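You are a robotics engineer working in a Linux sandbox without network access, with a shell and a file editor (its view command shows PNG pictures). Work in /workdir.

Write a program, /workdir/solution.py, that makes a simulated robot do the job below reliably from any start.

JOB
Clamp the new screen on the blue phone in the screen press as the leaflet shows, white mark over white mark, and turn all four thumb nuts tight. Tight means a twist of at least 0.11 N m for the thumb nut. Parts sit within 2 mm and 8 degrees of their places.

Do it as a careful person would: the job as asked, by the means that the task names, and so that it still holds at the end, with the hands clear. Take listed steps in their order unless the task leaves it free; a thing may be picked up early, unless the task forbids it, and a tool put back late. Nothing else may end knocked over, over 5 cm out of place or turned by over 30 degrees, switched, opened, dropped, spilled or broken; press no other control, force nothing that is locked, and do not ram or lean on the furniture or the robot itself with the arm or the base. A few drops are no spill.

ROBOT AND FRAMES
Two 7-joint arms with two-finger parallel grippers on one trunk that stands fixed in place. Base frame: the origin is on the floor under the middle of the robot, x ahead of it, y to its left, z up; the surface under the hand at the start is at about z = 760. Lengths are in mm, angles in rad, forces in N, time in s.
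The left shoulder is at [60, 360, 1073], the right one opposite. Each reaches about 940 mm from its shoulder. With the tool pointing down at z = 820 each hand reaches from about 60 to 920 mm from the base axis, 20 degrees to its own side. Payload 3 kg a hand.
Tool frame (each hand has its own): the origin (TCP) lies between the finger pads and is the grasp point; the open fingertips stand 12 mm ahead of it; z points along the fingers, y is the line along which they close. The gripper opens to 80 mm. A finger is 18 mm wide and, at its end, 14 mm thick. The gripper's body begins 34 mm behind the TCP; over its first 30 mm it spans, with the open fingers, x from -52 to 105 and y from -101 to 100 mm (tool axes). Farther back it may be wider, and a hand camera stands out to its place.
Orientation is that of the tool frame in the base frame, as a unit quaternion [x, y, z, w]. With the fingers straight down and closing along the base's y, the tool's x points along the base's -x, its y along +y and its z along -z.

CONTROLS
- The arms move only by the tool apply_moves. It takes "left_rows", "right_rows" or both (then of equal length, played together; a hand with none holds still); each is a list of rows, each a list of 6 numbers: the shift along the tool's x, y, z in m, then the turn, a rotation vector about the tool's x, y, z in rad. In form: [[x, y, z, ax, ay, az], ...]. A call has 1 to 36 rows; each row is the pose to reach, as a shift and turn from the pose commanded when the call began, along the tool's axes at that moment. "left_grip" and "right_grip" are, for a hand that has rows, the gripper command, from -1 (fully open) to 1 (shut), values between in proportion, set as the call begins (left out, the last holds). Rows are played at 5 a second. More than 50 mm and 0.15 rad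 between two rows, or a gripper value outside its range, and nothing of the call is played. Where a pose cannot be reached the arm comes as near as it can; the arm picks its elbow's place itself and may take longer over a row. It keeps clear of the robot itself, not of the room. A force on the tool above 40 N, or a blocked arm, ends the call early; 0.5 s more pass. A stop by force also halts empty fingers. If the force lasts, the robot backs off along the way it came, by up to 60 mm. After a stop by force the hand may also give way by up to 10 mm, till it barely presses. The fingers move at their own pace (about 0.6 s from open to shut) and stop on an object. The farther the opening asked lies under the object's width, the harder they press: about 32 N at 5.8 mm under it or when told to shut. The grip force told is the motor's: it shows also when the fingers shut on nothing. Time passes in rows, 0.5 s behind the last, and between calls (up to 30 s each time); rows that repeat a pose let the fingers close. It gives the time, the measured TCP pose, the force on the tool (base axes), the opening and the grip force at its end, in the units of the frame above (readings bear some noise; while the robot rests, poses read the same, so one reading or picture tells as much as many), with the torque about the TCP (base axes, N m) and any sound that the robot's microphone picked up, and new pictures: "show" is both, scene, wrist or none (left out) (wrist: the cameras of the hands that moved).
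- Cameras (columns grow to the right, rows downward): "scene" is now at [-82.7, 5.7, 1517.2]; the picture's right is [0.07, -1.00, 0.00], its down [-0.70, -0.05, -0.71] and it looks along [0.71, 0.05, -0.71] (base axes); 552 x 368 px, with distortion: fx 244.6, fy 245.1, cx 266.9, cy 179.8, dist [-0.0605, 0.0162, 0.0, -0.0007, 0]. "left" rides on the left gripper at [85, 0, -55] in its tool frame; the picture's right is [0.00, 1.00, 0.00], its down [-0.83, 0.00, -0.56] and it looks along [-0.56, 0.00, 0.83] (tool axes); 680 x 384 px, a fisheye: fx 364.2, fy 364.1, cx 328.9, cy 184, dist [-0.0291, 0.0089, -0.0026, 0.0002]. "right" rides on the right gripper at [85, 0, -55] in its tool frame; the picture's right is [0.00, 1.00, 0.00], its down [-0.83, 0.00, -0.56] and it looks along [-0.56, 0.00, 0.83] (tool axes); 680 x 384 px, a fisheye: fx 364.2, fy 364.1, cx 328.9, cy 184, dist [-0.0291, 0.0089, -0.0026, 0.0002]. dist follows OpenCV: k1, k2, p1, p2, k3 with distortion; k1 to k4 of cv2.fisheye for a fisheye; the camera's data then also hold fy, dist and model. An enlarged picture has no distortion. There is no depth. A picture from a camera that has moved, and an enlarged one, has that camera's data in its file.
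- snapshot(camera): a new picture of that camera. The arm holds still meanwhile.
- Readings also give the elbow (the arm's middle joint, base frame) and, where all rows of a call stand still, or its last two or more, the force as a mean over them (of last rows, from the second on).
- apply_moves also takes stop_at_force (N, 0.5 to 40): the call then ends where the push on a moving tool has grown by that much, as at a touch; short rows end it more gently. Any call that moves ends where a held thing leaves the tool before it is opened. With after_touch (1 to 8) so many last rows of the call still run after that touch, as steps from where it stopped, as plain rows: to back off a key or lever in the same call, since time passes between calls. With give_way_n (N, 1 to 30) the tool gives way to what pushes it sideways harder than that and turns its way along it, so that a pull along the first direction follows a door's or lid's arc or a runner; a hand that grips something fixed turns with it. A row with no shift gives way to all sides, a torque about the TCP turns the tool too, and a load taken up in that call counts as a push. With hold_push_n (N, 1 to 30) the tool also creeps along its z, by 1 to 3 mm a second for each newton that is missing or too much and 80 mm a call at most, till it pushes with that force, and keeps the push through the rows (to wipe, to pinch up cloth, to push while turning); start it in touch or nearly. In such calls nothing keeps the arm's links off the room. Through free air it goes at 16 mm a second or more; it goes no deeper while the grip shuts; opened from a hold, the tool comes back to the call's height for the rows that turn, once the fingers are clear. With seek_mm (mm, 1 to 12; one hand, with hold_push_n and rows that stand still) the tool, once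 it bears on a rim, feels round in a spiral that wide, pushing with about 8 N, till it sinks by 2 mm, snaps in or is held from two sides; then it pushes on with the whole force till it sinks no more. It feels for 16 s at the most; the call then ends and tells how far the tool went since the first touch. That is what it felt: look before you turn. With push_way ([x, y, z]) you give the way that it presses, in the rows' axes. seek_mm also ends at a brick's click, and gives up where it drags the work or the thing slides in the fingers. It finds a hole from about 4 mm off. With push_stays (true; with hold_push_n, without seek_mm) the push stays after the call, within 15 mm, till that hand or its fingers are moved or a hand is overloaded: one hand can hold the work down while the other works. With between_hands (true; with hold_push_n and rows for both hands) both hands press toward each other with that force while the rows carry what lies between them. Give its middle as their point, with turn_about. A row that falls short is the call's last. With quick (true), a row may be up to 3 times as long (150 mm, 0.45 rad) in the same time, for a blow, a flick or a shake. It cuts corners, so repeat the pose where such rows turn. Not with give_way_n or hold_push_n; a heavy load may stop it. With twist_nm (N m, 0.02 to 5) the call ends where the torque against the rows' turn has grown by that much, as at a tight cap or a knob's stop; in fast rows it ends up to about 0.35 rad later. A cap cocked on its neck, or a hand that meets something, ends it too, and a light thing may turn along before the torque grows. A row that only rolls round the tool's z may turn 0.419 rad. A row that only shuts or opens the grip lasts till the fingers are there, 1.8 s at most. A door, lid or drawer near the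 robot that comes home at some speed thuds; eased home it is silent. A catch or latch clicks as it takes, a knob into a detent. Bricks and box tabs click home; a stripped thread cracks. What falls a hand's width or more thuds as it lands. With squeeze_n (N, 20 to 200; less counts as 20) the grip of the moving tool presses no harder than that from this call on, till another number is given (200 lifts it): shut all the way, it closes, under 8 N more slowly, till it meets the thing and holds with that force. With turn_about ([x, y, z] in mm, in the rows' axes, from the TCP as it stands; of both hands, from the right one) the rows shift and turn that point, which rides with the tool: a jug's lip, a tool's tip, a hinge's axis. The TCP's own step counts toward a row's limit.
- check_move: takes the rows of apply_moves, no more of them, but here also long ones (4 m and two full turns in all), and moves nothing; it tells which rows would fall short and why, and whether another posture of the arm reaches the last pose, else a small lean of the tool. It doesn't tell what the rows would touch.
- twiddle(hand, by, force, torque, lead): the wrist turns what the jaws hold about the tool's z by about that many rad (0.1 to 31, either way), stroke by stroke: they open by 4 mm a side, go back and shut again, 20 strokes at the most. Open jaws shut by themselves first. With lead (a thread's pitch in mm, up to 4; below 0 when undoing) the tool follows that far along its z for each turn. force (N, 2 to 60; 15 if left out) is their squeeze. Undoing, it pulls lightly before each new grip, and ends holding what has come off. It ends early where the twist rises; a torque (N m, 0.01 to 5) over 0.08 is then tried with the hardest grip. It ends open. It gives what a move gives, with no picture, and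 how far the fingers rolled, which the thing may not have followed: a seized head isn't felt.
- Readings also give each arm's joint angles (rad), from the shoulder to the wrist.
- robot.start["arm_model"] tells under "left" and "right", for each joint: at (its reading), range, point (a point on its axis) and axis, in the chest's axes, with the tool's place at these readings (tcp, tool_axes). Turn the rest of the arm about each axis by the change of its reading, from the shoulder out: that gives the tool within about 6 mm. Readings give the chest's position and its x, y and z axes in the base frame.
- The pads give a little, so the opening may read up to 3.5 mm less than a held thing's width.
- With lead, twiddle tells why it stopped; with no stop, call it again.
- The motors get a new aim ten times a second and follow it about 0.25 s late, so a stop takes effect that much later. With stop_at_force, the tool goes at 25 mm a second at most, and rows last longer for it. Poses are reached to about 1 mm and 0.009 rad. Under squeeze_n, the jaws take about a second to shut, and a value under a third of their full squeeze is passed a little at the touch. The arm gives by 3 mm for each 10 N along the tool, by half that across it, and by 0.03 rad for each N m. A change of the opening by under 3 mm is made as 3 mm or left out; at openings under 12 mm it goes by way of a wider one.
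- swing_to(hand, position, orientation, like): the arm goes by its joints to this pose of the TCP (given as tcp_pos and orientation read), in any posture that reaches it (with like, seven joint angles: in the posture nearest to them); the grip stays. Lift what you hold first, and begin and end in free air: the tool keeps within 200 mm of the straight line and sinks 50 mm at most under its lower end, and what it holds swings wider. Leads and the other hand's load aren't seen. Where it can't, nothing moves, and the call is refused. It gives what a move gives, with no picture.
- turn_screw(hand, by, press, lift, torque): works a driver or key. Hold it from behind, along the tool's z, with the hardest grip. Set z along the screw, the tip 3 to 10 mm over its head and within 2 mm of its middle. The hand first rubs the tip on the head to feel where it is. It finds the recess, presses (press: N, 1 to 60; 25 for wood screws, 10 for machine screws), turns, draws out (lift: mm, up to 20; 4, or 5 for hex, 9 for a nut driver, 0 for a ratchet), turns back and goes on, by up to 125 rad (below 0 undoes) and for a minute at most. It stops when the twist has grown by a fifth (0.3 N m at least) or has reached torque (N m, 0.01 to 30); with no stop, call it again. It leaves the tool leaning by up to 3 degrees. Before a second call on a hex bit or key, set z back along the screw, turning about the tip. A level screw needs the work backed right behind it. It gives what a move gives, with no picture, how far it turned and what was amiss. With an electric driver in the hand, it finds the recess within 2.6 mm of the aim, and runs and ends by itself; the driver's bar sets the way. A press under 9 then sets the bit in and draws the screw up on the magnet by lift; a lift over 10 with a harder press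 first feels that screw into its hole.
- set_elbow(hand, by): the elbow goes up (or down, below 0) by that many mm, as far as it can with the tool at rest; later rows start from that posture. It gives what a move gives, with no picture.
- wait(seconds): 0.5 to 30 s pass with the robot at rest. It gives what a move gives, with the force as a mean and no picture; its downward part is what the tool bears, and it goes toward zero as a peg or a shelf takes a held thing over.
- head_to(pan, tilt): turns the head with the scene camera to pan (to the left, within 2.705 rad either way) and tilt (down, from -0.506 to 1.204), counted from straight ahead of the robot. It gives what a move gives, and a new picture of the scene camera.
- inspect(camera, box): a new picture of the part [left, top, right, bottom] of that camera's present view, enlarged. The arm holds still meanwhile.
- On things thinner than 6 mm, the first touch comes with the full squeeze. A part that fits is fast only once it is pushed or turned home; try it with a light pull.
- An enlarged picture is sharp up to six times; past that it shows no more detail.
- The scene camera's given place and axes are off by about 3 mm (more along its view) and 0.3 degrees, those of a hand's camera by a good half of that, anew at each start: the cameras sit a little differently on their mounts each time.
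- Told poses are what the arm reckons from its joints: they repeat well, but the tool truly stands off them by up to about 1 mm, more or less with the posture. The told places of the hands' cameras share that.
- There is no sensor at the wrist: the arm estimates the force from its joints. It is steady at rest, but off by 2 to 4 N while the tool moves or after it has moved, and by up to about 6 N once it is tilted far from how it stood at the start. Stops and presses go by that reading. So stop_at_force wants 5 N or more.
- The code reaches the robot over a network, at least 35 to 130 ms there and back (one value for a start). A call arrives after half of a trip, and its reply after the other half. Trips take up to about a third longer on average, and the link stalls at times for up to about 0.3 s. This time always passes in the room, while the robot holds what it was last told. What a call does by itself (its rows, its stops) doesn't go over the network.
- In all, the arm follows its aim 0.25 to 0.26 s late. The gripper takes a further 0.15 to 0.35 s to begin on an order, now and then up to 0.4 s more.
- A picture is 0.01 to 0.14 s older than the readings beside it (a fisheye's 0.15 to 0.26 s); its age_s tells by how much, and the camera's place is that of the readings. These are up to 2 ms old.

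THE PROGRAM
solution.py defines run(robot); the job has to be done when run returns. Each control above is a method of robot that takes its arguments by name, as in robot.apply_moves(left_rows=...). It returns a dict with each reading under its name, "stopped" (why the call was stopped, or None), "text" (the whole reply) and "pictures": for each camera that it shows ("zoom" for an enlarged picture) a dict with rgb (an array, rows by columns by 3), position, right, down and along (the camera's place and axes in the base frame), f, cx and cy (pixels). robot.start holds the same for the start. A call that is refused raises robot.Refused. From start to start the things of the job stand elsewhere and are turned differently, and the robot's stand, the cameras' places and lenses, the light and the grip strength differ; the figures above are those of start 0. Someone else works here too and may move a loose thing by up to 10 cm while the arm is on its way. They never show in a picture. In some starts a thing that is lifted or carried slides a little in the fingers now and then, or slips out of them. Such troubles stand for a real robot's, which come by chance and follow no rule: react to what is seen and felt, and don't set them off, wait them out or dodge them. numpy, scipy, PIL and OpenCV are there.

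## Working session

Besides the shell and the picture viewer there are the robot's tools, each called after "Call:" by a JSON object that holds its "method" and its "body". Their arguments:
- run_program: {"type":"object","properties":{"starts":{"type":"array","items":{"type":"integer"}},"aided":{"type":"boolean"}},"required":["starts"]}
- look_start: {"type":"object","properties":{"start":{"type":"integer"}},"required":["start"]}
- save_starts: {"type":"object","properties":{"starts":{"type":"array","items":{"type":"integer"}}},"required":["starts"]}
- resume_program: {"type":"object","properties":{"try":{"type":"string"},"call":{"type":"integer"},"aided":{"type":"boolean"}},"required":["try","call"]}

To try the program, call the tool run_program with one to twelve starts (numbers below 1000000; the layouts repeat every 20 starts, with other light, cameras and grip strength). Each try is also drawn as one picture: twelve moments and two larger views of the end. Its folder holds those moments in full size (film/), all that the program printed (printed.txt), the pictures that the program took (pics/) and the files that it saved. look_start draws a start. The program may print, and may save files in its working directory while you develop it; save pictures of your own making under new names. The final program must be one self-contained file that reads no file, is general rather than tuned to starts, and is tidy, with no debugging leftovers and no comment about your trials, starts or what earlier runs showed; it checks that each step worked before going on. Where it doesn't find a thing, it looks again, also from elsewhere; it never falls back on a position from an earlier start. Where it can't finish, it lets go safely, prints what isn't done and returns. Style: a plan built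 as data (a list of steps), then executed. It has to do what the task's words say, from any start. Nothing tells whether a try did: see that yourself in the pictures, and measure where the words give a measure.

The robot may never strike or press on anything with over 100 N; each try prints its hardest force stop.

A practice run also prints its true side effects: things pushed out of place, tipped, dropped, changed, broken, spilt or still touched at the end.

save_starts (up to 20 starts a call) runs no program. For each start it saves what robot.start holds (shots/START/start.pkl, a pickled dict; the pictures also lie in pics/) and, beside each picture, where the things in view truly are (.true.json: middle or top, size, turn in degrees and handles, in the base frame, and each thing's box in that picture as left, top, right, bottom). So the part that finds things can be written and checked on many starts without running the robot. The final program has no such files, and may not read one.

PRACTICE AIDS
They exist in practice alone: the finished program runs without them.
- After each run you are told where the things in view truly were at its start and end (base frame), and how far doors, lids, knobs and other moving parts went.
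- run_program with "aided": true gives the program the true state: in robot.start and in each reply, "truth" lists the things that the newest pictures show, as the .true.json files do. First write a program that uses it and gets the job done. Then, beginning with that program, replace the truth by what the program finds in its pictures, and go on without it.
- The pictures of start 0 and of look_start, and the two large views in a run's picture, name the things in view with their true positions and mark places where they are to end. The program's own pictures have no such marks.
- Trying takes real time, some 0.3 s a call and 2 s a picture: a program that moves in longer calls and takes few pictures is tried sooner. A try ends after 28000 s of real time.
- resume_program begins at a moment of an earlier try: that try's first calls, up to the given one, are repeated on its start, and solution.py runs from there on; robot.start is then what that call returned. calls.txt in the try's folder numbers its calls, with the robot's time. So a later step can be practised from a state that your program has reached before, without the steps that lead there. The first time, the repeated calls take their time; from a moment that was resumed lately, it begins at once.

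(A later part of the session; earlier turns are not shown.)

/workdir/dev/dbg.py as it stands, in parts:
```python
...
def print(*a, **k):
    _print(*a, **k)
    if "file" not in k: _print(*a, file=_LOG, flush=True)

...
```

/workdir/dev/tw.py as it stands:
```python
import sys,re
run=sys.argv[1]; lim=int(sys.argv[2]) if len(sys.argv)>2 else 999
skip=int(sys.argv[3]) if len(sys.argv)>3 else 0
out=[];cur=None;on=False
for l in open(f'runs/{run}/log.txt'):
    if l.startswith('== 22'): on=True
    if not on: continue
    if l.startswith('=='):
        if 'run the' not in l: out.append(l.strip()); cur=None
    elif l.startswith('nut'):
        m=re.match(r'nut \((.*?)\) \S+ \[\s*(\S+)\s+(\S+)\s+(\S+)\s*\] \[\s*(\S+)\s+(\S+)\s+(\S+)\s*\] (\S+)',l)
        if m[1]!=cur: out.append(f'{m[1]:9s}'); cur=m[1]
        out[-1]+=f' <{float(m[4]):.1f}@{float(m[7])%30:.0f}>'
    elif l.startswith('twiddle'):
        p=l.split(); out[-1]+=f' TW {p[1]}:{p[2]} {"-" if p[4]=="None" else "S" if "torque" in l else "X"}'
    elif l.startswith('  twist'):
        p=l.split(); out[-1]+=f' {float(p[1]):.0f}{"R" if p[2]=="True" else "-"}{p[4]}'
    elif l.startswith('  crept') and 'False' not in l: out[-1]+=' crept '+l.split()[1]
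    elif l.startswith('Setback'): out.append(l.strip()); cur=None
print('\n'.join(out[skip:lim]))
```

```bash
cd /workdir && sed -n '/== 13 /,$p' runs/043_start69/log.txt | cut -c1-170 | head -12; grep -n "stopped" runs/043_start74/replies.txt | grep -v "has grown\|grew" | cut -c1-360 | head; for s in 72 77; do echo "--- $s"; python3 dev/tw.py 043_start$s | grep -v "^=="; done
```

```text
== 13 lay the near left washer call 370 clock 533.7 
look1 washer left 0.97 [316.73 303.04 765.07] h 0.0 t 30.3 #83
Setback: the fingers find no room at the washer.
survey 0.79 0.76 ['b nut', 'b nut', 'b nut', 'b nut', 'asher'] 
look1 washer left 0.99 [316.66 302.99 764.84] h 0.0 t 30.2 #84
Setback: the fingers find no room at the washer.
survey 0.79 0.76 ['b nut', 'b nut', 'b nut', 'b nut', 'asher'] 
look1 washer left 0.99 [316.64 302.69 763.85] h 0.0 t 30.1 #85
Setback: the fingers find no room at the washer.
survey 0.79 0.77 ['b nut', 'b nut', 'b nut', 'b nut', 'asher'] 
look1 washer left 0.97 [316.71 302.2  763.82] h 0.0 t 29.8 #86
Setback: the fingers find no room at the washer.
78:78 apply_moves {'left_rows': (8, array([-7.83, 13.95,  0.  ,  0.  ,  0.  , -0.  ])), 'stop_at_force': 12} 153.4 [592.  211.3 785.6] [0.2 1.5 1. ] 4.8 [-0.01  0.54  0.26  2.18 -0.3   0.45 -0.58] stops so far: 1, the hardest at 40 N | stopped in row 3 (left hand): the force on the tool passed its limit at 40 N (the readings are from after the stop); the com
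91:91 apply_moves {'left_rows': (8, array([-7.84, 13.95,  0.  ,  0.  ,  0.  , -0.  ])), 'stop_at_force': 12} 179.7 [590.7 211.4 785.5] [-1.3  2.5  4.6] 4.2 [-0.01  0.54  0.26  2.19 -0.3   0.45 -0.58] stops so far: 1, the hardest at 40 N | stopped in row 2 (left hand): the force on the tool changed by as much as was asked; the commanded pose now lies on the r
102:102 apply_moves {'left_rows': (8, array([-7.84, 13.95,  0.  ,  0.  ,  0.  ,  0.  ])), 'stop_at_force': 12} 203.0 [593.7 211.4 785.6] [0.4 1.2 0.6] 4.2 [-0.01  0.54  0.26  2.17 -0.3   0.46 -0.57] stops so far: 2, the hardest at 40 N | stopped in row 4 (left hand): the force on the tool passed its limit at 40 N (the readings are from after the stop); the c
115:115 apply_moves {'left_rows': (8, array([-7.84, 13.95,  0.  ,  0.  ,  0.  ,  0.  ])), 'stop_at_force': 12} 226.2 [592.8 211.4 785.7] [-0.5  1.8  0.5] 4.8 [-0.01  0.54  0.26  2.18 -0.3   0.46 -0.57] stops so far: 3, the hardest at 40 N | stopped in row 3 (left hand): the force on the tool passed its limit at 40 N (the readings are from after the stop); th
125:125 apply_moves {'left_rows': (5, array([-0. ,  0. ,  4.5,  0. ,  0. ,  0. ])), 'stop_at_force': 12} 246.3 [591.7 211.2 785.5] [-1.2  0.4  1.6] 3.6 [-0.02  0.54  0.26  2.18 -0.31  0.46 -0.57] stops so far: 3, the hardest at 40 N | stopped in row 5 (left hand): the force on the tool changed by as much as was asked; the commanded pose now lies on the row's
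276:276 apply_moves {'left_rows': (12, array([ 0.24, -0.1 , 34.3 ,  0.  ,  0.  , -0.  ])), 'stop_at_force': 6} 444.3 [668.   30.4 834.4] [ 1.1  1.7 -0.1] 17.1 [ 0.35  0.74  0.17  1.62 -0.18  0.79  0.61] stops so far: 3, the hardest at 40 N | stopped in row 12 (left hand): the force on the tool changed by as much as was asked; the commanded pose now lies on t
277:277 apply_moves {'left_rows': (4, array([ 0.63,  0.19,  6.51,  0.  , -0.  ,  0.  ])), 'stop_at_force': 6} 445.5 [667.6  30.6 834. ] [ 0.8  2.2 -1.2] 17.1 [ 0.35  0.74  0.17  1.62 -0.18  0.79  0.61] stops so far: 3, the hardest at 40 N | stopped in row 3 (left hand): the force on the tool changed by as much as was asked; the commanded pose now lies on the
283:283 apply_moves {'left_rows': (12, array([ 0.21, -0.1 , 34.3 , -0.  ,  0.  , -0.  ])), 'stop_at_force': 6} 450.2 [668.3  30.6 851.7] [-0.5  0.7  0.8] 17.1 [ 0.34  0.71  0.18  1.63 -0.17  0.81  0.6 ] stops so far: 3, the hardest at 40 N | stopped in row 4 (left hand): the force on the tool changed by as much as was asked; the commanded pose now lies on th
406:406 apply_moves {'left_rows': (7, array([-5.49, -0.08, 13.2 ,  0.  , -0.  ,  0.  ])), 'stop_at_force': 6} 621.5 [707.7  25.4 848.8] [-0.7  1.8 -1.5] 23.7 [ 0.35  0.87  0.28  1.37 -0.72  1.05 -1.14] stops so far: 3, the hardest at 40 N | stopped in row 7 (left hand): the force on the tool changed by as much as was asked; the commanded pose now lies on the
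430:430 apply_moves {'left_rows': (7, array([ 0.01,  0.04, 14.3 , -0.  ,  0.  , -0.  ])), 'stop_at_force': 6} 654.3 [624.6 -49.2 849.7] [1.3 0.1 0.5] 25.2 [ 0.31  0.77  0.38  1.58 -0.34  0.86 -0.75] stops so far: 3, the hardest at 40 N | stopped in row 7 (left hand): the force on the tool changed by as much as was asked; the commanded pose now lies on the ro
--- 72
43, 40    <61.9@6> TW 9.4:9.425 -
-43, -40  <62.1@5> TW 9.4:9.425 -
43, -40   <62.7@22> TW 9.4:9.425 -
-43, 40   <62.4@22> TW 9.4:9.425 -
43, 40    <60.6@18> 113-0.03 135-0.0 124-0.16 45R0.15 11R0.28 <59.8@7> 11R0.34 11R0.09 <60.0@7>
-43, -40  <60.3@17> 113-0.01 135-0.01 45R0.34 11R0.22 <59.6@22> 11R0.2 11R0.19 <59.6@22>
43, -40   <61.4@6> 113-0.03 135-0.0 135-0.01 90R0.24 11R0.28 <60.2@12> 11R0.32 11R0.2 <60.1@9> 11R0.31 11R0.43 56R0.28 11R0.26 90-0.16 56R0.26 11R0.28 <60.1@9> 11R0.29 11R0.25 <60.1@10>
-43, 40   <60.7@26> 112-0.22 135-0.14 135R0.28 11R0.16 <59.9@8> 11R0.09 11R0.24 <59.7@8>
43, 40    <60.1@3> crept -4.6 112-0.0 79R0.24 11R0.23 <59.7@7> 11R0.28 11R0.24 <59.9@7>
-43, -40  <61.2@1> crept 8.7 90--0.03 90--0.01 90-0.03 90--0.02 90--0.05 90--0.01 90-0.01 11R0.11 11R0.2 <59.5@22> 11R0.18 11R0.3 <59.5@22>
43, -40   <60.6@16> crept 6.6 90--0.08 90-0.13 11R0.25 11R0.3 <60.1@10> 11R0.32 11R0.32 <60.1@10>
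-43, 40   <59.7@7>
43, 40    <60.1@25> crept -12.4 101R0.33 11R0.34 <59.8@7> 11R0.36 11R0.43 <59.8@7>
-43, -40  <59.8@10> crept -12.3 101R0.35 11R0.17 <59.5@22> 11R0.38 11R0.3 <59.6@22>
43, -40   <60.2@5> crept -4.9 56R0.28 11R0.25 <60.0@10> 11R0.17 11R0.27 <60.1@10>
-43, 40   <59.8@7>
43, 40    <59.5@8> crept 0.8 11R0.28 11R0.17 <59.8@7> 11R0.32 11R0.27 <59.8@7>
-43, -40  <59.8@27> crept 4.4 90-0.16 11R0.13 11R0.27 <59.5@22> 11R0.22 11R0.15 <59.5@22>
43, -40   <60.4@6> crept -4.1 90-0.22 11R0.26 11R0.32 <60.1@10> 11R0.3 11R0.32 <60.1@11>
-43, 40   <59.8@20> crept 11.5 90-0.13 56R0.29 11R0.21 <59.7@8> 11R0.2 11R0.27 <59.7@8>
43, 40    <59.9@21> crept 14.3 56R0.33 11R0.38 <59.8@8> 11R0.5 11R0.26 <59.9@8>
-43, -40  <59.8@11> crept -10.9 90-0.16 56R0.31 11R0.45 <59.4@22> 11R0.09 11R0.33 <59.5@22>
43, -40   <60.2@14> crept 3.2 90-0.28 11R0.31 11R0.33 <60.2@10> 11R0.26 11R0.3 <60.1@11>
-43, 40   <59.9@6>
Setback: a thumb nut does not stay tight.
--- 77
43, 40    <62.1@22> TW 9.4:9.425 -
-43, -40  <61.7@7> TW 9.4:9.425 -
43, -40   <62.0@23> TW 9.4:9.425 -
-43, 40   <61.8@7> TW 9.4:9.425 -
43, 40    <60.8@14> 101--0.01 90-0.08 90--0.16 90--0.01 45R0.16 11R0.18 <59.7@23> 11R0.18 11R0.19 <59.7@22>
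-43, -40  <60.2@4> 112-0.08 135-0.01 22R-0.04 22R-0.05 <59.4@22> 45R-0.06 22R0.0 <59.2@8> 11R0.25 11R0.1 11R0.17 11R0.12 11R0.1 11R0.01 <59.2@7> 11R0.12 11R0.16 <59.3@7>
43, -40   <60.5@26> 101--0.01 101-0.05 135--0.01 34R0.07 45R0.07 <59.6@28> 11R0.15 11R0.22 <59.4@6> 56R0.12 11R0.21 11R0.09 11R0.15 11R0.11 11R0.13 <59.6@28> 11R-0.04 11R0.31 <59.5@29>
-43, 40   <60.4@6> 101--0.04 90--0.01 90--0.11 22R0.05 11R0.04 <59.6@19> 11R0.05 11R0.05 <59.8@13> 11R0.04 22R0.06 11R0.04 11R0.08 11R0.01 11R0.1 <59.7@23> 11R0.02 11R0.03 <59.6@18> 11R0.04 11R0.05 11R0.03 22R-0.01 11R0.09 11R0.07 <59.8@4> 11R0.03 11R0.02 <59.8@29> 11R0.08 11R0.02 56R0.06 11R0.07 11R0.09 11R0.07 <59.5@17> 11R0.06 11R0.22 <59.6@14>
43, 40    <60.5@28> crept 5.7 101-0.0 90-0.27 45R0.17 11R0.17 <59.8@23> 11R0.2 11R0.08 <59.8@23>
-43, -40  <60.0@13> crept 5.6 90R0.1 34R0.13 <59.8@20> 22R0.07 11R0.08 <59.9@14> 11R0.18 11R0.15 22R0.08 11R0.1 11R0.07 11R0.21 <59.7@20> 11R0.09 22R0.0 <59.7@14> 90R0.09 34R0.09 11R0.13 11R0.11 11R0.13 11R0.1 <59.4@20> 11R0.1 11R0.09 <59.5@15> 22R-0.04 11R0.12 11R0.13 45R0.06 11R0.11 11R0.09 <59.5@7> 11R0.12 11R0.14 <59.4@7>
43, -40   <59.5@5> crept 6.0 101R0.24 45R0.17 <59.4@29> 11R0.19 11R0.07 <59.5@0>
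-43, 40   <59.5@14> 34R0.06 11R0.06 <59.6@28> 45R0.16 11R0.17 <59.6@28> 11R0.13 11R0.13 11R0.14 11R0.16 11R0.13 11R0.13 <59.5@28> 11R0.08 11R0.18 <59.6@28>
43, 40    <59.9@29> crept 5.7 22R0.01 45R0.08 <59.9@23> 11R0.15 11R0.15 <59.9@23>
-43, -40  <59.6@27> crept -10.1 56R0.11 11R0.12 <59.4@19> 34R0.08 34R0.13 <59.4@7> 11R0.12 11R0.16 11R0.17 11R0.2 11R0.17 11R0.11 <59.4@7> 11R0.17 11R0.18 <59.4@7>
43, -40   <59.5@0>
-43, 40   <59.6@28>
43, 40    <59.8@25>
```

```bash
cd /workdir && sed -n '/== 26 /,/== 35 /p' runs/043_start72/log.txt | cut -c1-150 | sed -e 's/  */ /g' | head -90; for s in 68 78 84 85 81; do echo "--- $s"; python3 dev/tw.py 043_start$s | grep -v "^==" | grep -v TW; done
```

```text
== 26 tighten the far left nut, round 1 call 557 clock 1234.8 
 press 0.82 [616.63 40.39 765.73] h -0.1 t 0.0 #116
nut (43, 40) 0.94 [42.9 40.14 60.57] [-0.2 0.2 18.5] 5.0 #117
 crept False 
 twist 112.6 False held 0.03 w 24.7 24.7 24.7 24.7 24.7 24.6 24.6 24.6 24.6 24.6 24.6 24.6 yaw -114.3 [659.5 80.2 845.7] 1264.0 
 twist 135.0 False held 0.0 w 24.6 24.6 24.6 24.5 24.5 24.5 24.5 24.5 24.5 24.5 24.5 24.5 24.5 24.4 yaw -114.2 [659.7 80.5 845.2] 1284.2 
 twist 123.7 False held 0.16 w 24.6 24.6 24.6 24.6 24.6 24.5 24.5 24.5 24.5 24.5 24.5 24.7 24.7 yaw -104.1 [659.6 80.2 845.3] 1303.5 
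 twist 45.0 True held 0.15 w 24.6 25.1 24.7 23.5 24.5 24.5 yaw -56.9 [659.5 80.3 845.8] 1315.4 
 twist 11.3 True held 0.28 w 23.5 24.7 24.7 yaw -13.1 [659.6 80.2 845.5] 1323.7 
 press 0.9 [616.46 41.04 765.39] h -0.1 t 0.1 #118
nut (43, 40) 1.0 [42.88 39.48 59.84] [0.1 0.3 7.3] 5.0 #119
 twist 11.2 True held 0.34 w 23.5 24.6 24.6 yaw -12.3 [659.6 81.3 844.9] 1338.8 
 twist 11.2 True held 0.09 w 23.5 24.6 24.6 yaw -12.6 [659. 81. 844.8] 1347.2 
 press 0.87 [616.76 41.54 765.45] h 0.0 t 0.2 #120
nut (43, 40) 0.99 [42.85 39.47 59.95] [0. 0.3 7.4] 5.0 #121
== 27 tighten the near right nut, round 1 call 655 clock 1350.9 
 press 0.99 [617.11 40.86 765.89] h 0.0 t 0.1 #122
nut (-43, -40) 0.94 [-43.16 -40.16 60.27] [ 0.4 -0.3 -13.4] 5.0 #123
 crept False 
 twist 112.6 False held 0.01 w 24.2 24.1 23.9 23.8 23.6 23.5 23.5 23.5 23.5 23.5 23.5 23.5 yaw -114.1 [573.4 0.8 844.8] 1374.2 
 twist 135.0 False held 0.01 w 23.5 23.5 23.5 23.5 23.5 23.5 23.5 23.5 23.5 23.5 23.5 23.5 23.5 23.5 yaw -114.1 [573.4 0.9 845.1] 1395.4 
 twist 44.9 True held 0.34 w 23.5 23.5 23.5 23.6 24.2 24.2 yaw -24.2 [573.8 0.9 844.8] 1407.5 
 twist 11.2 True held 0.22 w 23.5 24.7 24.7 yaw 16.6 [574.1 1. 844.7] 1415.8 
 press 0.99 [616.69 41.13 765.71] h -0.2 t 0.1 #124
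nut (-43, -40) 0.99 [-43.29 -40.1 59.62] [ 0.6 -0.5 -8.1] 5.0 #125
 twist 11.2 True held 0.2 w 23.5 24.7 24.6 yaw -27.3 [573.3 1.5 845.1] 1431.4 
 twist 11.2 True held 0.19 w 23.5 24.7 24.7 yaw -28.0 [573.2 1.3 845.1] 1439.5 
 press 0.99 [616.38 41.37 765.56] h -0.3 t 0.1 #126
nut (-43, -40) 0.99 [-43.28 -39.97 59.58] [ 0.5 -0.6 21.8] 5.0 #127
== 28 tighten the far right nut, round 1 call 735 clock 1442.9 
 press 0.9 [616.07 41.14 765.71] h -0.3 t 0.1 #128
nut (43, -40) 0.97 [ 42.93 -39.86 61.41] [-0.3 -1.1 6.5] 5.0 #129
 crept False 
 twist 112.6 False held 0.03 w 24.8 24.8 24.8 24.8 24.8 24.8 24.8 24.8 24.8 24.8 24.8 24.8 yaw -113.1 [659.1 0.5 846.3] 1467.0 
 twist 134.9 False held 0.0 w 24.7 24.7 24.7 24.7 24.7 24.7 24.7 24.7 24.7 24.7 24.6 24.6 24.6 24.6 yaw -113.0 [659.2 0.7 846.2] 1487.3 
 twist 134.9 False held 0.01 w 24.6 24.6 24.6 24.6 24.6 24.5 24.2 23.5 23.5 23.5 23.5 23.5 23.5 23.5 yaw -112.8 [659.3 0.6 846.2] 1507.7 
 twist 89.9 True held 0.24 w 23.3 23.2 23.2 23.2 23.2 23.2 23.2 23.2 24.0 24.0 yaw -67.8 [659.4 1. 846.5] 1523.9 
 twist 11.2 True held 0.28 w 23.3 24.2 24.4 yaw -25.9 [659. 1. 846.8] 1532.2 
 press 0.92 [616.57 41.15 766.03] h -0.1 t 0.1 #130
nut (43, -40) 0.99 [ 42.98 -39.83 60.18] [-0.2 -1.2 12.5] 5.0 #131
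 twist 11.2 True held 0.32 w 23.5 24.6 24.6 yaw -26.1 [659.1 1. 845.7] 1546.9 
 twist 11.2 True held 0.2 w 23.5 24.6 24.6 yaw -26.0 [659.2 1. 845.6] 1554.9 
 press 0.92 [616.62 41.37 765.79] h -0.1 t 0.1 #132
nut (43, -40) 0.98 [ 42.96 -39.84 60.13] [-0.2 -1.3 9.4] 5.0 #133
 twist 11.2 True held 0.31 w 23.5 24.6 24.6 yaw -26.2 [659.7 1.4 844.4] 1569.5 
 twist 11.2 True held 0.43 w 23.5 24.6 24.6 yaw -26.3 [659.4 1.7 845.3] 1577.4 
 twist 56.3 True held 0.28 w 25.0 25.0 25.1 24.5 23.5 24.7 24.7 yaw -71.4 [659.8 1.6 845.1] 1589.4 
 twist 11.3 True held 0.26 w 23.5 24.6 24.6 yaw -25.9 [659.6 1.4 845.3] 1597.9 
 twist 90.1 False held 0.16 w 25.0 25.0 25.0 25.0 25.0 25.0 25.1 24.5 23.5 23.5 yaw -105.1 [659.8 1.3 844.9] 1613.0 
 twist 56.3 True held 0.26 w 25.1 25.1 25.1 24.6 23.5 24.6 24.6 yaw -71.0 [659.6 1.7 844.8] 1625.8 
 twist 11.2 True held 0.28 w 23.5 24.7 24.6 yaw -26.3 [659.9 1.2 845.1] 1634.2 
 press 0.89 [616.88 41.76 765.88] h 0.0 t 0.1 #134
nut (43, -40) 0.99 [ 42.97 -39.83 60.12] [-0.2 -1.4 9.3] 5.0 #135
 twist 11.2 True held 0.29 w 23.5 24.7 24.6 yaw -26.2 [659.6 2.2 845.4] 1648.9 
 twist 11.2 True held 0.25 w 23.5 24.7 24.7 yaw -26.5 [660.3 1.8 845.3] 1656.9 
 press 0.9 [617.01 41.89 765.93] h 0.1 t 0.1 #136
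nut (43, -40) 1.0 [ 42.98 -39.86 60.11] [-0.2 -1.3 9.6] 5.0 #137
== 29 tighten the near left nut, round 1 call 927 clock 1660.2 
 press 0.78 [617.1 41.9 765.83] h 0.1 t 0.0 #138
nut (-43, 40) 0.97 [-43.23 40.17 60.74] [ 0.4 -0.3 -3.9] 5.0 #139
 crept False 
 twist 112.5 False held 0.22 w 23.5 23.5 23.5 23.5 23.5 23.5 23.5 23.5 23.5 23.5 23.5 23.5 yaw -113.2 [573.9 82.6 845.9] 1685.2 
 twist 134.9 False held 0.14 w 23.5 23.5 23.5 23.5 23.5 23.5 23.5 23.5 23.5 23.5 23.5 23.5 23.5 23.5 yaw -113.0 [573.9 81.5 845.6] 1706.2 
 twist 134.9 True held 0.28 w 23.5 23.5 23.5 23.5 23.5 23.5 23.5 23.6 23.6 23.6 23.6 23.6 24.2 24.2 yaw -112.8 [573.9 82.6 845.6] 1726.8 
 twist 11.3 True held 0.16 w 23.5 24.7 24.7 yaw -27.3 [574. 82.1 845.9] 1735.6 
 press 0.85 [617.11 42.2 765.77] h -0.4 t 0.1 #140
nut (-43, 40) 0.99 [-43.24 40.2 59.89] [ 0.1 -0.5 8.5] 5.0 #141
 twist 11.2 True held 0.09 w 23.5 24.6 24.6 yaw -26.2 [574.4 81.9 845.4] 1750.8 
 twist 11.1 True held 0.24 w 23.5 24.6 24.6 yaw -26.3 [574.3 82.1 845.4] 1759.7 
 press 0.87 [616.67 42.3 765.78] h -0.4 t 0.1 #142
nut (-43, 40) 0.99 [-43.18 40.18 59.72] [ 0.1 -0.6 8.3] 5.0 #143
== 30 tighten the far left nut, round 2 call 1015 clock 1763.1 
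 press 0.77 [616.74 41.88 765.99] h -0.4 t 0.0 #144
nut (43, 40) 0.98 [42.95 40.21 60.08] [-0.1 -0.1 2.7] 5.0 #145
 crept -4.6 
 twist 112.5 False held 0.0 w 23.5 23.5 23.5 23.5 23.5 23.5 23.5 23.5 23.5 23.5 23.5 23.5 yaw -113.9 [659.8 82. 844.8] 1786.6 
 twist 78.7 True held 0.24 w 23.5 23.5 23.5 23.5 23.5 23.5 23.5 24.6 24.6 yaw -57.9 [660.4 81.5 845.1] 1801.6 
 twist 11.2 True held 0.23 w 23.5 24.6 24.6 yaw -13.0 [660.4 81.5 845. ] 1810.3 
 press 0.85 [616.64 43.23 765.53] h -0.4 t 0.2 #146
nut (43, 40) 0.99 [42.93 39.44 59.74] [0.1 0.2 7.4] 5.0 #147
 twist 11.3 True held 0.28 w 23.5 24.6 24.6 yaw -13.2 [659.7 82.7 845. ] 1825.6 
 twist 11.2 True held 0.24 w 23.5 24.6 24.6 yaw -13.3 [659.8 82.9 844.9] 1833.8 
 press 0.86 [616.88 43.2 765.59] h -0.3 t 0.1 #148
nut (43, 40) 0.97 [42.83 39.44 59.9 ] [0. 0.2 7.3] 5.0 #149
== 31 tighten the near right nut, round 2 call 1080 clock 1837.6 
 press 0.99 [616.83 42.73 765.76] h -0.4 t 0.1 #150
nut (-43, -40) 0.95 [-43.12 -40.06 61.2 ] [ 0.6 -0.3 0.6] 5.0 #151
 crept 8.7 
 twist 90.0 False held -0.03 w 25.1 25.1 25.1 25.1 25.1 25.1 25.1 25.1 25.1 25.1 yaw -105.8 [573.4 3.1 846. ] 1858.8 
 twist 90.1 False held -0.01 w 25.1 25.1 25.1 25.1 25.1 25.1 25.1 25.1 25.1 25.1 yaw -106.0 [573.5 2.9 846.3] 1874.9 
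--- 68
43, 40    <60.9@20> 112-0.13 135-0.15 124R0.06 11R0.08 <59.9@29> 11R0.14 11R0.07 <59.9@30>
-43, -40  <60.8@22> 112--0.02 135-0.05 124R0.14 11R0.16 <59.8@30> 11R0.23 11R0.2 <59.9@29>
43, -40   <60.8@17> 113--0.01 135--0.01 101R0.34 11R0.25 <59.7@29> 11R0.27 11R0.23 <59.7@30>
-43, 40   <61.9@17> 113-0.01 135-0.05 135--0.01 135-0.05 112R0.22 11R0.32 <60.3@23> 11R0.35 11R0.24 <60.2@23>
43, 40    <59.9@2>
-43, -40  <59.9@30>
43, -40   <59.7@30>
--- 78
43, 40    <61.2@14> 112--0.07 135-0.12 135-0.03 34R0.29 11R0.21 <60.1@21> 11R0.29 11R0.25 <60.1@21>
-43, -40  <60.4@1> 112--0.1 124R0.15 11R0.14 <59.7@24> 11R0.29 11R0.13 <59.7@22>
43, -40   <61.3@0> 113--0.02 135--0.17 135--0.02 101R0.23 11R0.24 <60.0@20> 11R0.31 11R0.3 <60.0@21>
-43, 40   <60.9@21> 113-0.01 135-0.01 135-0.05 135-0.05 11R0.3 11R0.27 <59.7@10> 11R0.25 11R0.37 <59.5@10>
43, 40    <60.2@18> crept -2.2 56R0.29 11R0.28 <60.1@21> 11R0.27 11R0.26 <60.0@21>
-43, -40  <59.7@29> crept 6.6 22R0.11 11R0.06 <59.7@21> 45R0.22 11R0.3 <59.6@21> 11R0.33 11R0.23 11R0.33 11R0.3 11R0.33 11R0.28 <59.8@21> 11R0.26 11R0.23 <59.6@21>
43, -40   <60.0@21>
-43, 40   <59.4@11>
43, 40    <60.0@21>
--- 84
43, 40    <60.5@9> 112-0.23 135-0.23 101R0.1 22R0.19 <59.6@21> 11R0.19 11R0.26 <59.6@21>
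-43, -40  <60.9@10> 112-0.05 135-0.02 135-0.06 34R0.16 11R0.08 <59.7@24> 11R0.21 11R0.18 <59.7@24>
43, -40   <61.1@22> 112--0.03 135-0.04 112R0.3 11R0.25 <60.1@0> 11R0.33 11R0.25 <60.1@0>
-43, 40   <61.2@15> 112--0.01 135-0.07 135-0.02 22R0.37 11R0.32 <60.1@29> 11R0.31 11R0.24 <60.3@29>
43, 40    <59.7@25> crept 4.8 11R0.14 11R0.16 <59.8@25>
-43, -40  <60.0@23> crept -0.9 112-0.04 34R0.28 11R0.25 <59.7@24> 11R0.22 11R0.27 <59.6@24>
43, -40   <60.1@30>
-43, 40   <60.2@29>
43, 40    <59.7@25>
--- 85
43, 40    <60.6@10> 112-0.17 135-0.17 112R0.18 45R0.18 <60.0@21> 11R0.24 11R0.33 <59.9@21>
-43, -40  <60.6@6> 112-0.01 135-0.01 101R0.37 11R0.28 <59.6@29> 11R0.31 11R0.36 <59.6@29>
43, -40   <61.0@22> 112-0.02 135-0.0 112R0.19 11R0.31 <60.1@6> 11R0.25 11R0.21 <60.0@7>
-43, 40   <61.4@8> 113-0.04 135-0.14 135-0.17 22R0.16 11R0.29 <60.2@8> 11R0.33 11R0.25 <60.2@8>
43, 40    <60.0@12> crept -8.6 56R0.3 11R0.23 <59.9@21> 11R0.22 11R0.31 <60.0@21>
-43, -40  <59.8@29>
43, -40   <60.1@7>
-43, 40   <60.3@8>
--- 81
43, 40    <60.6@5> 112-0.01 135--0.03 135R0.21 11R0.2 <59.6@29> 11R0.31 11R0.26 <59.8@28>
-43, -40  <60.9@17> 112-0.0 135-0.02 135-0.11 90R0.03 11R0.16 <59.7@30> 11R0.21 11R0.29 <59.7@29>
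43, -40   <61.0@7> 112--0.18 135--0.01 135R0.2 11R0.26 <60.0@30> 11R0.27 11R0.26 <60.0@0>
-43, 40   <60.8@24> 112-0.05 135-0.1 68R0.33 11R0.26 <60.3@30> 11R0.18 11R0.43 <60.3@0>
43, 40    <59.6@29>
-43, -40  <59.7@19> crept -10.6 56R0.17 11R0.21 <59.7@29> 11R0.2 11R0.32 <59.7@30>
43, -40   <60.0@30>
-43, 40   <60.1@0>
43, 40    <59.7@0>
```

```bash
cd /workdir && cat dev/sv.py; grep -n "out of reach" runs/043_start75/replies.txt | cut -c1-400; ls runs/043_start75/pics | head -12; grep -h "^calibrate" runs/043_start{72,76,77,80,68,78,84,85,81}/log.txt | cut -c1-140
```

```text
import sys,os,glob,json,pickle
os.chdir('/tmp'); exec(open('/workdir/solution.py').read())
def pic(f):
    d=json.load(open(f)); d['rgb']=np.array(Image.open(f[:-4]+'png').convert('RGB')); return d
class R:
    def __init__(s,run):
        fs=sorted(glob.glob(f'/workdir/runs/{run}/pics/*.json'),key=lambda f:int(os.path.basename(f).split('_')[0]))
        s.scene=[f for f in fs if 'scene' in f][1]; s.z=[f for f in fs if 'zoom' in f][:6]
    def head_to(s,**k): return {'pictures':{'scene':pic(s.scene)}}
    def inspect(s,**k): return {'pictures':{'zoom':pic(s.z.pop(0))}}
def runs():
    d={}
    for r in sorted(glob.glob('/workdir/runs/*')):
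        n=os.path.basename(r)
        if int(n[:3]) in (24,26,33,36,39) or int(n[:3])>39:
            if os.path.exists(r+'/state00.pk'): d[int(n.split('start')[1])]=n
    return [d[k] for k in sorted(d)]
def survey(run):
    job=Job.__new__(Job); job.robot=R(run); job.out=set(); job.scene=None
    keep={}
    global find_things,dbg
    f=find_things
    def g(top,scene): keep['top']=top; return f(top,scene)
    find_things=g; d=dbg; dbg=lambda *a,**k: keep.update(msg=a)
    job.survey(); find_things=f; dbg=d
    return job.scene,keep['top'],keep['msg']
def draw(top,items,name,sc=1.2):
    im=cv2.resize(top.rgb,None,fx=sc,fy=sc,interpolation=cv2.INTER_CUBIC)
    for s,p in items:
        for x,y in top.outline(s,p)[1]: cv2.circle(im,(int((x+.5)*sc),int((y+.5)*sc)),1,(255,0,0),-1)
    Image.fromarray(im).save(name)
if __name__=='__main__':
  for run in (sys.argv[1:] or runs()):
    t=time.time(); s,top,msg=survey(run)
    c=Counter(t.part for t in s.loose)
    _print(run,msg[1:3],'board',(s.board-s.press)[:2,3].round(1),round(np.degrees(heading(s.board)),1),'leaflet',(s.leaflet-s.press)[:2,3].round(1),round(np.degrees(heading(s.leaflet)),1),{p.name:c[p] for p in (*FLAT_PARTS,BAR,NUT,WASHER) if c[p]!=p.count},round(time.time()-t,1),flush=True)
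    if sys.argv[1:]: draw(top,[(BOARD,s.board),(LEAFLET,s.leaflet),(PRESS,s.press)]+[(t.part,t.place) for t in s.loose],f'/workdir/pics/{run}.png')
122:122 apply_moves {'left_rows': (12, array([ -50.03, -110.14, -119.87,   -0.  ,   -0.  ,   -1.57])), 'left_grip': -1.0} 242.3 [561.1 -76.  945.4] [-1.7 -0.4 -2.4] 80.0 [ 2.86 -1.3  -1.62  1.64 -1.31  1.51  0.5 ] left hand out of reach, approached as far as the arm can: row 6 (row 6: joint 1 at its end (1 is at the shoulder); short by 8.0 mm and 0.052 rad)
000_left.json
000_left.png
000_right.json
000_right.png
000_scene.json
000_scene.png
003_scene.json
003_scene.png
004_zoom.json
004_zoom.png
005_zoom.json
005_zoom.png
calibrate right 0.93 [-0.61 -1.45 -1.79] [ 1.89 -1.07 -0.4 ] [617.13  40.28 766.  ] h -0.1 t 0.1 
calibrate left 0.88 [ 1.77 -1.57  1.39] [ 1.26 -6.3  -1.17] [616.8   40.77 766.  ] h 0.0 t 0.2 
calibrate right 0.89 [ 1.83  0.37 -0.57] [ 0.66 -1.28  0.05] [667.61  90.42 766.  ] h 0.2 t 0.1 
calibrate left 0.88 [-0.87  1.59  4.11] [-1.79 -2.1  -0.16] [667.5   90.16 766.  ] h -0.0 t 0.2 
calibrate right 0.92 [ 2.66 -0.38 -2.44] [ 3.68 -4.46 -0.44] [617.2   -9.66 766.  ] h 0.2 t 0.1 
calibrate left 0.93 [0.07 0.55 2.63] [-0.23 -2.69 -0.22] [617.23  -9.82 766.  ] h 0.3 t 0.0 
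calibrate right 0.95 [ 1.46 -0.43 -3.6 ] [ 0.85 -2.95 -0.28] [717.05  40.29 766.  ] h -0.0 t 0.1 
calibrate left 0.88 [-0.13  1.59  0.73] [-0.57 -2.22  0.01] [717.33  39.24 766.  ] h -0.3 t 0.2 
calibrate right 0.91 [-1.08  1.11  0.22] [ 1.25 -1.28 -0.55] [617.11  90.01 766.  ] h 0.0 t 0.0 
calibrate left 0.88 [ 0.79 -1.67  2.02] [ 0.39 -2.88 -0.62] [617.81  90.24 766.  ] h 0.2 t 0.1 
calibrate right 0.91 [ 2.04  0.48 -0.97] [-2.25 -3.39 -0.03] [617.08  90.49 766.  ] h -0.1 t 0.1 
calibrate left 0.92 [-2.7  -0.48  2.24] [-1.23 -0.13 -0.16] [617.25  90.15 766.  ] h 0.1 t 0.1 
calibrate right 0.9 [ 1.99 -0.52 -1.71] [-1.16 -5.44 -0.55] [666.74  90.43 766.  ] h -0.0 t 0.1 
calibrate left 0.91 [-1.15  1.2   0.12] [ 0.27 -4.91  0.31] [666.58  90.44 766.  ] h 0.0 t 0.1 
calibrate right 0.88 [-0.43 -1.32 -0.39] [ 2.53 -1.93 -0.26] [616.82  90.85 766.  ] h 0.1 t 0.1 
calibrate left 0.88 [-0.93 -2.22 -0.84] [-1.51 -2.79  0.27] [617.05  89.65 766.  ] h 0.2 t 0.1 
calibrate right 0.91 [ 2.37  0.37 -2.46] [ 2.36 -1.48  1.24] [617.91  89.74 766.  ] h -0.2 t 0.1 
calibrate left 0.91 [ 0.25 -0.87  0.16] [ 0.49 -3.95 -0.3 ] [617.19  90.12 766.  ] h -0.1 t 0.1 
```

```bash
cd /workdir && cat > /tmp/st.py <<'EOF'
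import glob,re,numpy as np
ev=[]
for d in sorted(glob.glob('runs/043_start*')):
    on=False;last={};tw=[];cur=None;first=False
    for l in open(d+'/log.txt'):
        if l.startswith('== 26'): on=True
        if not on: continue
        if l.startswith('=='): first=True
        elif l.startswith('  press'):
            p=[float(x) for x in re.search(r'\[(.*?)\]',l)[1].split()]; ph=float(l.split(' h ')[1].split()[0])
        elif l.startswith('nut'):
            m=re.match(r'nut \((.*?), (.*?)\) \S+ \[(.*?)\] \[(.*?)\]',l); cur=(int(m[1]),int(m[2]))
            x=[float(v) for v in m[3].split()]; h=float(m[4].split()[2])
            if first and cur in last:
                x0,h0,n0,p0=last[cur]; s=tw[n0:]
                mate=sum(1 for c,pr in s if pr and c[1]==cur[1]); side=sum(1 for c,pr in s if pr and c[0]==cur[0]); dia=sum(1 for c,pr in s if pr)-mate-side
                dh=(h-h0+15)%30-15
                print(d[-2:],f'{str(cur):11s} dh {dh:5.1f} dz {x[2]-x0[2]:5.2f} mate {mate:2d} side {side:2d} dia {dia:2d}', 'BACK' if abs(dh)>2 or x[2]-x0[2]>.25 else '')
            last[cur]=(x,h,len(tw),p); first=False
        elif l.startswith('  twist'): tw.append((cur,l.split()[2]=='True'))
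EOF
python3 /tmp/st.py; for s in 74 76 80; do echo "--- $s"; python3 dev/tw.py 043_start$s | grep -v "^==" | grep -v TW| sed -e 's/R-\?0\.[0-9]*/R/g' -e 's/--\?0\.[0-9]*/-/g'; done; python3 dev/sv.py 043_start75
```

```text
68 (43, 40)    dh   2.0 dz  0.06 mate  4 side  4 dia  4 
68 (-43, -40)  dh   0.6 dz  0.02 mate  4 side  4 dia  0 
68 (43, -40)   dh   0.0 dz  0.05 mate  0 side  0 dia  4 
72 (43, 40)    dh  -4.7 dz  0.13 mate  4 side 12 dia  4 BACK
72 (-43, -40)  dh   8.8 dz  1.62 mate 12 side  4 dia  4 BACK
72 (43, -40)   dh   6.6 dz  0.47 mate  4 side  4 dia  4 BACK
72 (-43, 40)   dh  -1.5 dz -0.06 mate  4 side  4 dia  4 
72 (43, 40)    dh -12.4 dz  0.18 mate  0 side  4 dia  4 BACK
72 (-43, -40)  dh -12.3 dz  0.31 mate  4 side  0 dia  4 BACK
72 (43, -40)   dh  -4.8 dz  0.10 mate  4 side  4 dia  0 BACK
72 (-43, 40)   dh   0.4 dz  0.09 mate  4 side  4 dia  4 
72 (43, 40)    dh   0.8 dz -0.34 mate  0 side  4 dia  4 
72 (-43, -40)  dh   4.4 dz  0.18 mate  4 side  0 dia  4 BACK
72 (43, -40)   dh  -4.1 dz  0.33 mate  4 side  4 dia  0 BACK
72 (-43, 40)   dh  12.6 dz  0.00 mate  4 side  4 dia  4 BACK
72 (43, 40)    dh  14.3 dz  0.08 mate  4 side  4 dia  4 BACK
72 (-43, -40)  dh -10.9 dz  0.28 mate  4 side  4 dia  4 BACK
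72 (43, -40)   dh   3.2 dz  0.09 mate  4 side  4 dia  4 BACK
72 (-43, 40)   dh  -1.9 dz  0.15 mate  4 side  4 dia  4 
74 (43, 40)    dh  -0.1 dz -0.01 mate  4 side  4 dia 12 
74 (-43, -40)  dh   3.3 dz  0.07 mate  4 side  4 dia  0 BACK
74 (43, -40)   dh   8.6 dz  0.23 mate  4 side  0 dia  4 BACK
74 (-43, 40)   dh   0.4 dz  0.19 mate  0 side  4 dia  4 
74 (43, 40)    dh  -0.1 dz  0.13 mate  0 side  4 dia  4 
74 (-43, -40)  dh   0.3 dz  0.11 mate  4 side  0 dia  0 
76 (43, 40)    dh   0.9 dz  0.46 mate  4 side  4 dia 12 BACK
76 (-43, -40)  dh -11.8 dz  0.13 mate  4 side  4 dia 28 BACK
76 (43, -40)   dh   3.1 dz -0.03 mate  4 side 28 dia  4 BACK
76 (-43, 40)   dh   1.5 dz -0.16 mate 28 side  4 dia  4 
76 (43, 40)    dh   0.0 dz -0.47 mate  0 side  4 dia  4 
76 (-43, -40)  dh  -0.3 dz -0.01 mate  4 side  0 dia  2 
76 (43, -40)   dh   0.1 dz -0.08 mate  0 side  2 dia  0 
76 (-43, 40)   dh   0.1 dz -0.03 mate  2 side  0 dia  0 
77 (43, 40)    dh   5.7 dz  0.82 mate 28 side 12 dia 12 BACK
77 (-43, -40)  dh   5.7 dz  0.73 mate 12 side 28 dia  4 BACK
77 (43, -40)   dh   6.0 dz  0.01 mate 28 side  4 dia 28 BACK
77 (-43, 40)   dh  -0.3 dz -0.12 mate  4 side 28 dia  4 
77 (43, 40)    dh   5.7 dz  0.03 mate 12 side  4 dia 28 BACK
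77 (-43, -40)  dh -10.1 dz  0.15 mate  4 side 12 dia  4 BACK
77 (43, -40)   dh  -0.1 dz  0.05 mate 12 side  4 dia 12 
77 (-43, 40)   dh   0.4 dz -0.04 mate  4 side 12 dia  0 
77 (43, 40)    dh   1.3 dz -0.09 mate  0 side  0 dia 12 
78 (43, 40)    dh  -2.3 dz  0.07 mate  4 side  4 dia  4 BACK
78 (-43, -40)  dh   6.6 dz -0.05 mate  4 side  4 dia  4 BACK
78 (43, -40)   dh   0.0 dz  0.01 mate 12 side  4 dia  4 
78 (-43, 40)   dh   0.2 dz -0.09 mate  4 side 12 dia  0 
78 (43, 40)    dh  -0.1 dz  0.00 mate  0 side  0 dia 12 
80 (43, 40)    dh   1.0 dz -0.07 mate 20 side 12 dia 28 
80 (-43, -40)  dh   7.6 dz  0.00 mate 12 side 20 dia  0 BACK
80 (43, -40)   dh   2.8 dz  0.08 mate 12 side  0 dia 20 BACK
80 (-43, 40)   dh   0.0 dz -0.17 mate  0 side 12 dia  4 
80 (43, 40)    dh  -0.3 dz  0.13 mate  0 side  4 dia 12 
80 (-43, -40)  dh   0.3 dz -0.15 mate  4 side  0 dia  0 
81 (43, 40)    dh   0.7 dz -0.16 mate  4 side  4 dia  4 
81 (-43, -40)  dh -10.7 dz -0.02 mate  4 side  4 dia  0 BACK
81 (43, -40)   dh  -0.3 dz -0.02 mate  4 side  0 dia  4 
81 (-43, 40)   dh   0.5 dz -0.19 mate  0 side  4 dia  0 
81 (43, 40)    dh   1.0 dz  0.06 mate  0 side  0 dia  4 
84 (43, 40)    dh   4.8 dz  0.11 mate  4 side  4 dia  4 BACK
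84 (-43, -40)  dh  -0.9 dz  0.30 mate  4 side  4 dia  2 BACK
84 (43, -40)   dh  -0.3 dz  0.08 mate  4 side  2 dia  4 
84 (-43, 40)   dh   0.0 dz -0.03 mate  2 side  4 dia  0 
84 (43, 40)    dh  -0.3 dz -0.07 mate  0 side  0 dia  4 
85 (43, 40)    dh  -8.6 dz  0.05 mate  4 side  4 dia  4 BACK
85 (-43, -40)  dh   0.4 dz  0.10 mate  4 side  4 dia  4 
85 (43, -40)   dh  -0.1 dz  0.07 mate  0 side  4 dia  4 
85 (-43, 40)   dh   0.0 dz  0.07 mate  4 side  0 dia  0 
--- 74
43, 40    <60.4@8> 112- 135- 112R 11R <59.4@21> 11R 11R <59.5@22>
-43, -40  <60.6@6> 124- 135- 135- 11R 11R <59.5@24> 45R 11R <59.5@25> 11R 11R 11R 11R 11R 11R <59.4@24> 11R 11R <59.5@25>
43, -40   <60.7@21> 101- 90- 90- 90- 90- 90- 34R 11R <59.1@21> 11R 11R <59.1@22>
-43, 40   <60.7@7> 112- 135- 124R 11R <59.9@9> 11R 11R <59.8@9>
43, 40    <59.5@22>
-43, -40  <59.5@28> crept 3.3 56R 11R <59.4@25> 11R 11R <59.4@25>
43, -40   <59.4@0> crept 8.7 56R 11R <59.1@22> 11R 11R <59.0@22>
-43, 40   <60.0@9>
43, 40    <59.6@21>
-43, -40  <59.5@25>
--- 76
43, 40    <60.8@14> 90R 112- 45R <60.1@2> 45R 11R <60.1@26> 22R 11R 22R 22R 11R 11R <60.0@29> 11R 11R <59.9@27>
-43, -40  <60.6@2> 112- 135- 135R 11R <59.7@12> 11R 11R <59.7@9> 11R 11R 11R 11R 11R 11R <59.8@10> 11R 11R <59.6@10>
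43, -40   <61.4@22> 112- 135- 135- 11R 11R <60.4@7> 11R 11R <60.4@8>
-43, 40   <62.0@5> 112- 135- 135- 135- 135- 101R 11R <60.0@20> 11R 11R <60.1@21>
43, 40    <60.4@28> crept 1.0 135- 90R 22R <60.2@7> 11R 22R <60.3@26> 11R 11R 11R 11R 11R 11R <60.3@10> 11R 11R <60.4@7> 11R 11R 11R 11R 11R 11R <60.1@29> 11R 11R <60.3@27> 11R 11R 11R 11R 11R 11R <60.3@24> 11R 11R <60.4@22>
-43, -40  <59.8@28> crept -11.9 90- 11R 11R <59.8@9> 11R 11R <59.7@9>
43, -40   <60.4@12> crept 3.1 56R 11R <60.3@7> 11R 11R <60.5@7>
-43, 40   <59.9@22>
43, 40    <59.9@22> crept 0.0 11R 11R <59.7@21>
-43, -40  <59.7@9>
43, -40   <60.4@8>
-43, 40   <59.9@22>
--- 80
43, 40    <60.7@27> 112- 135- 135- 11R 11R <59.5@28> 11R 11R <59.6@28>
-43, -40  <61.1@18> 101- 90- 90R 45R <60.3@16> 22R 11R <60.3@4> 11R 11R 11R 11R 11R 11R <60.3@14> 11R 11R <60.2@7> 11R 11R 11R 11R 11R 11R <60.3@28> 11R 11R <60.1@24> 11R 11R 11R 11R 11R 11R <60.2@12> 11R 11R <60.2@10>
43, -40   <61.0@25> 113- 135- 135- 67R 11R <59.8@9> 11R 45R <59.9@9> 11R 11R 11R 11R 11R 11R <59.9@9> 11R 11R <59.9@9>
-43, 40   <61.3@22> 112- 135- 135- 45R 11R <60.2@19> 22R 22R <60.1@29> 11R 11R 11R 11R 11R 11R <60.1@21> 11R 11R <59.9@18> 11R 11R 11R 11R 11R 11R <60.0@14> 11R 11R <60.1@12>
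43, 40    <59.5@29>
-43, -40  <60.2@18> crept 7.6 101- 68R 11R <59.7@13> 11R 79R <59.7@9> 11R 11R 11R 11R 11R 11R <59.7@9> 11R 11R <59.7@8>
43, -40   <60.0@12> crept 2.8 45R 11R <59.9@10> 11R 11R <59.9@10>
-43, 40   <59.9@12>
43, 40    <59.7@29>
-43, -40  <59.5@9>
043_start75 (0.87, 0.87) board [-60.6   0.2] 0.1 leaflet [83.3 40.6] 0.2 {} 8.4
```

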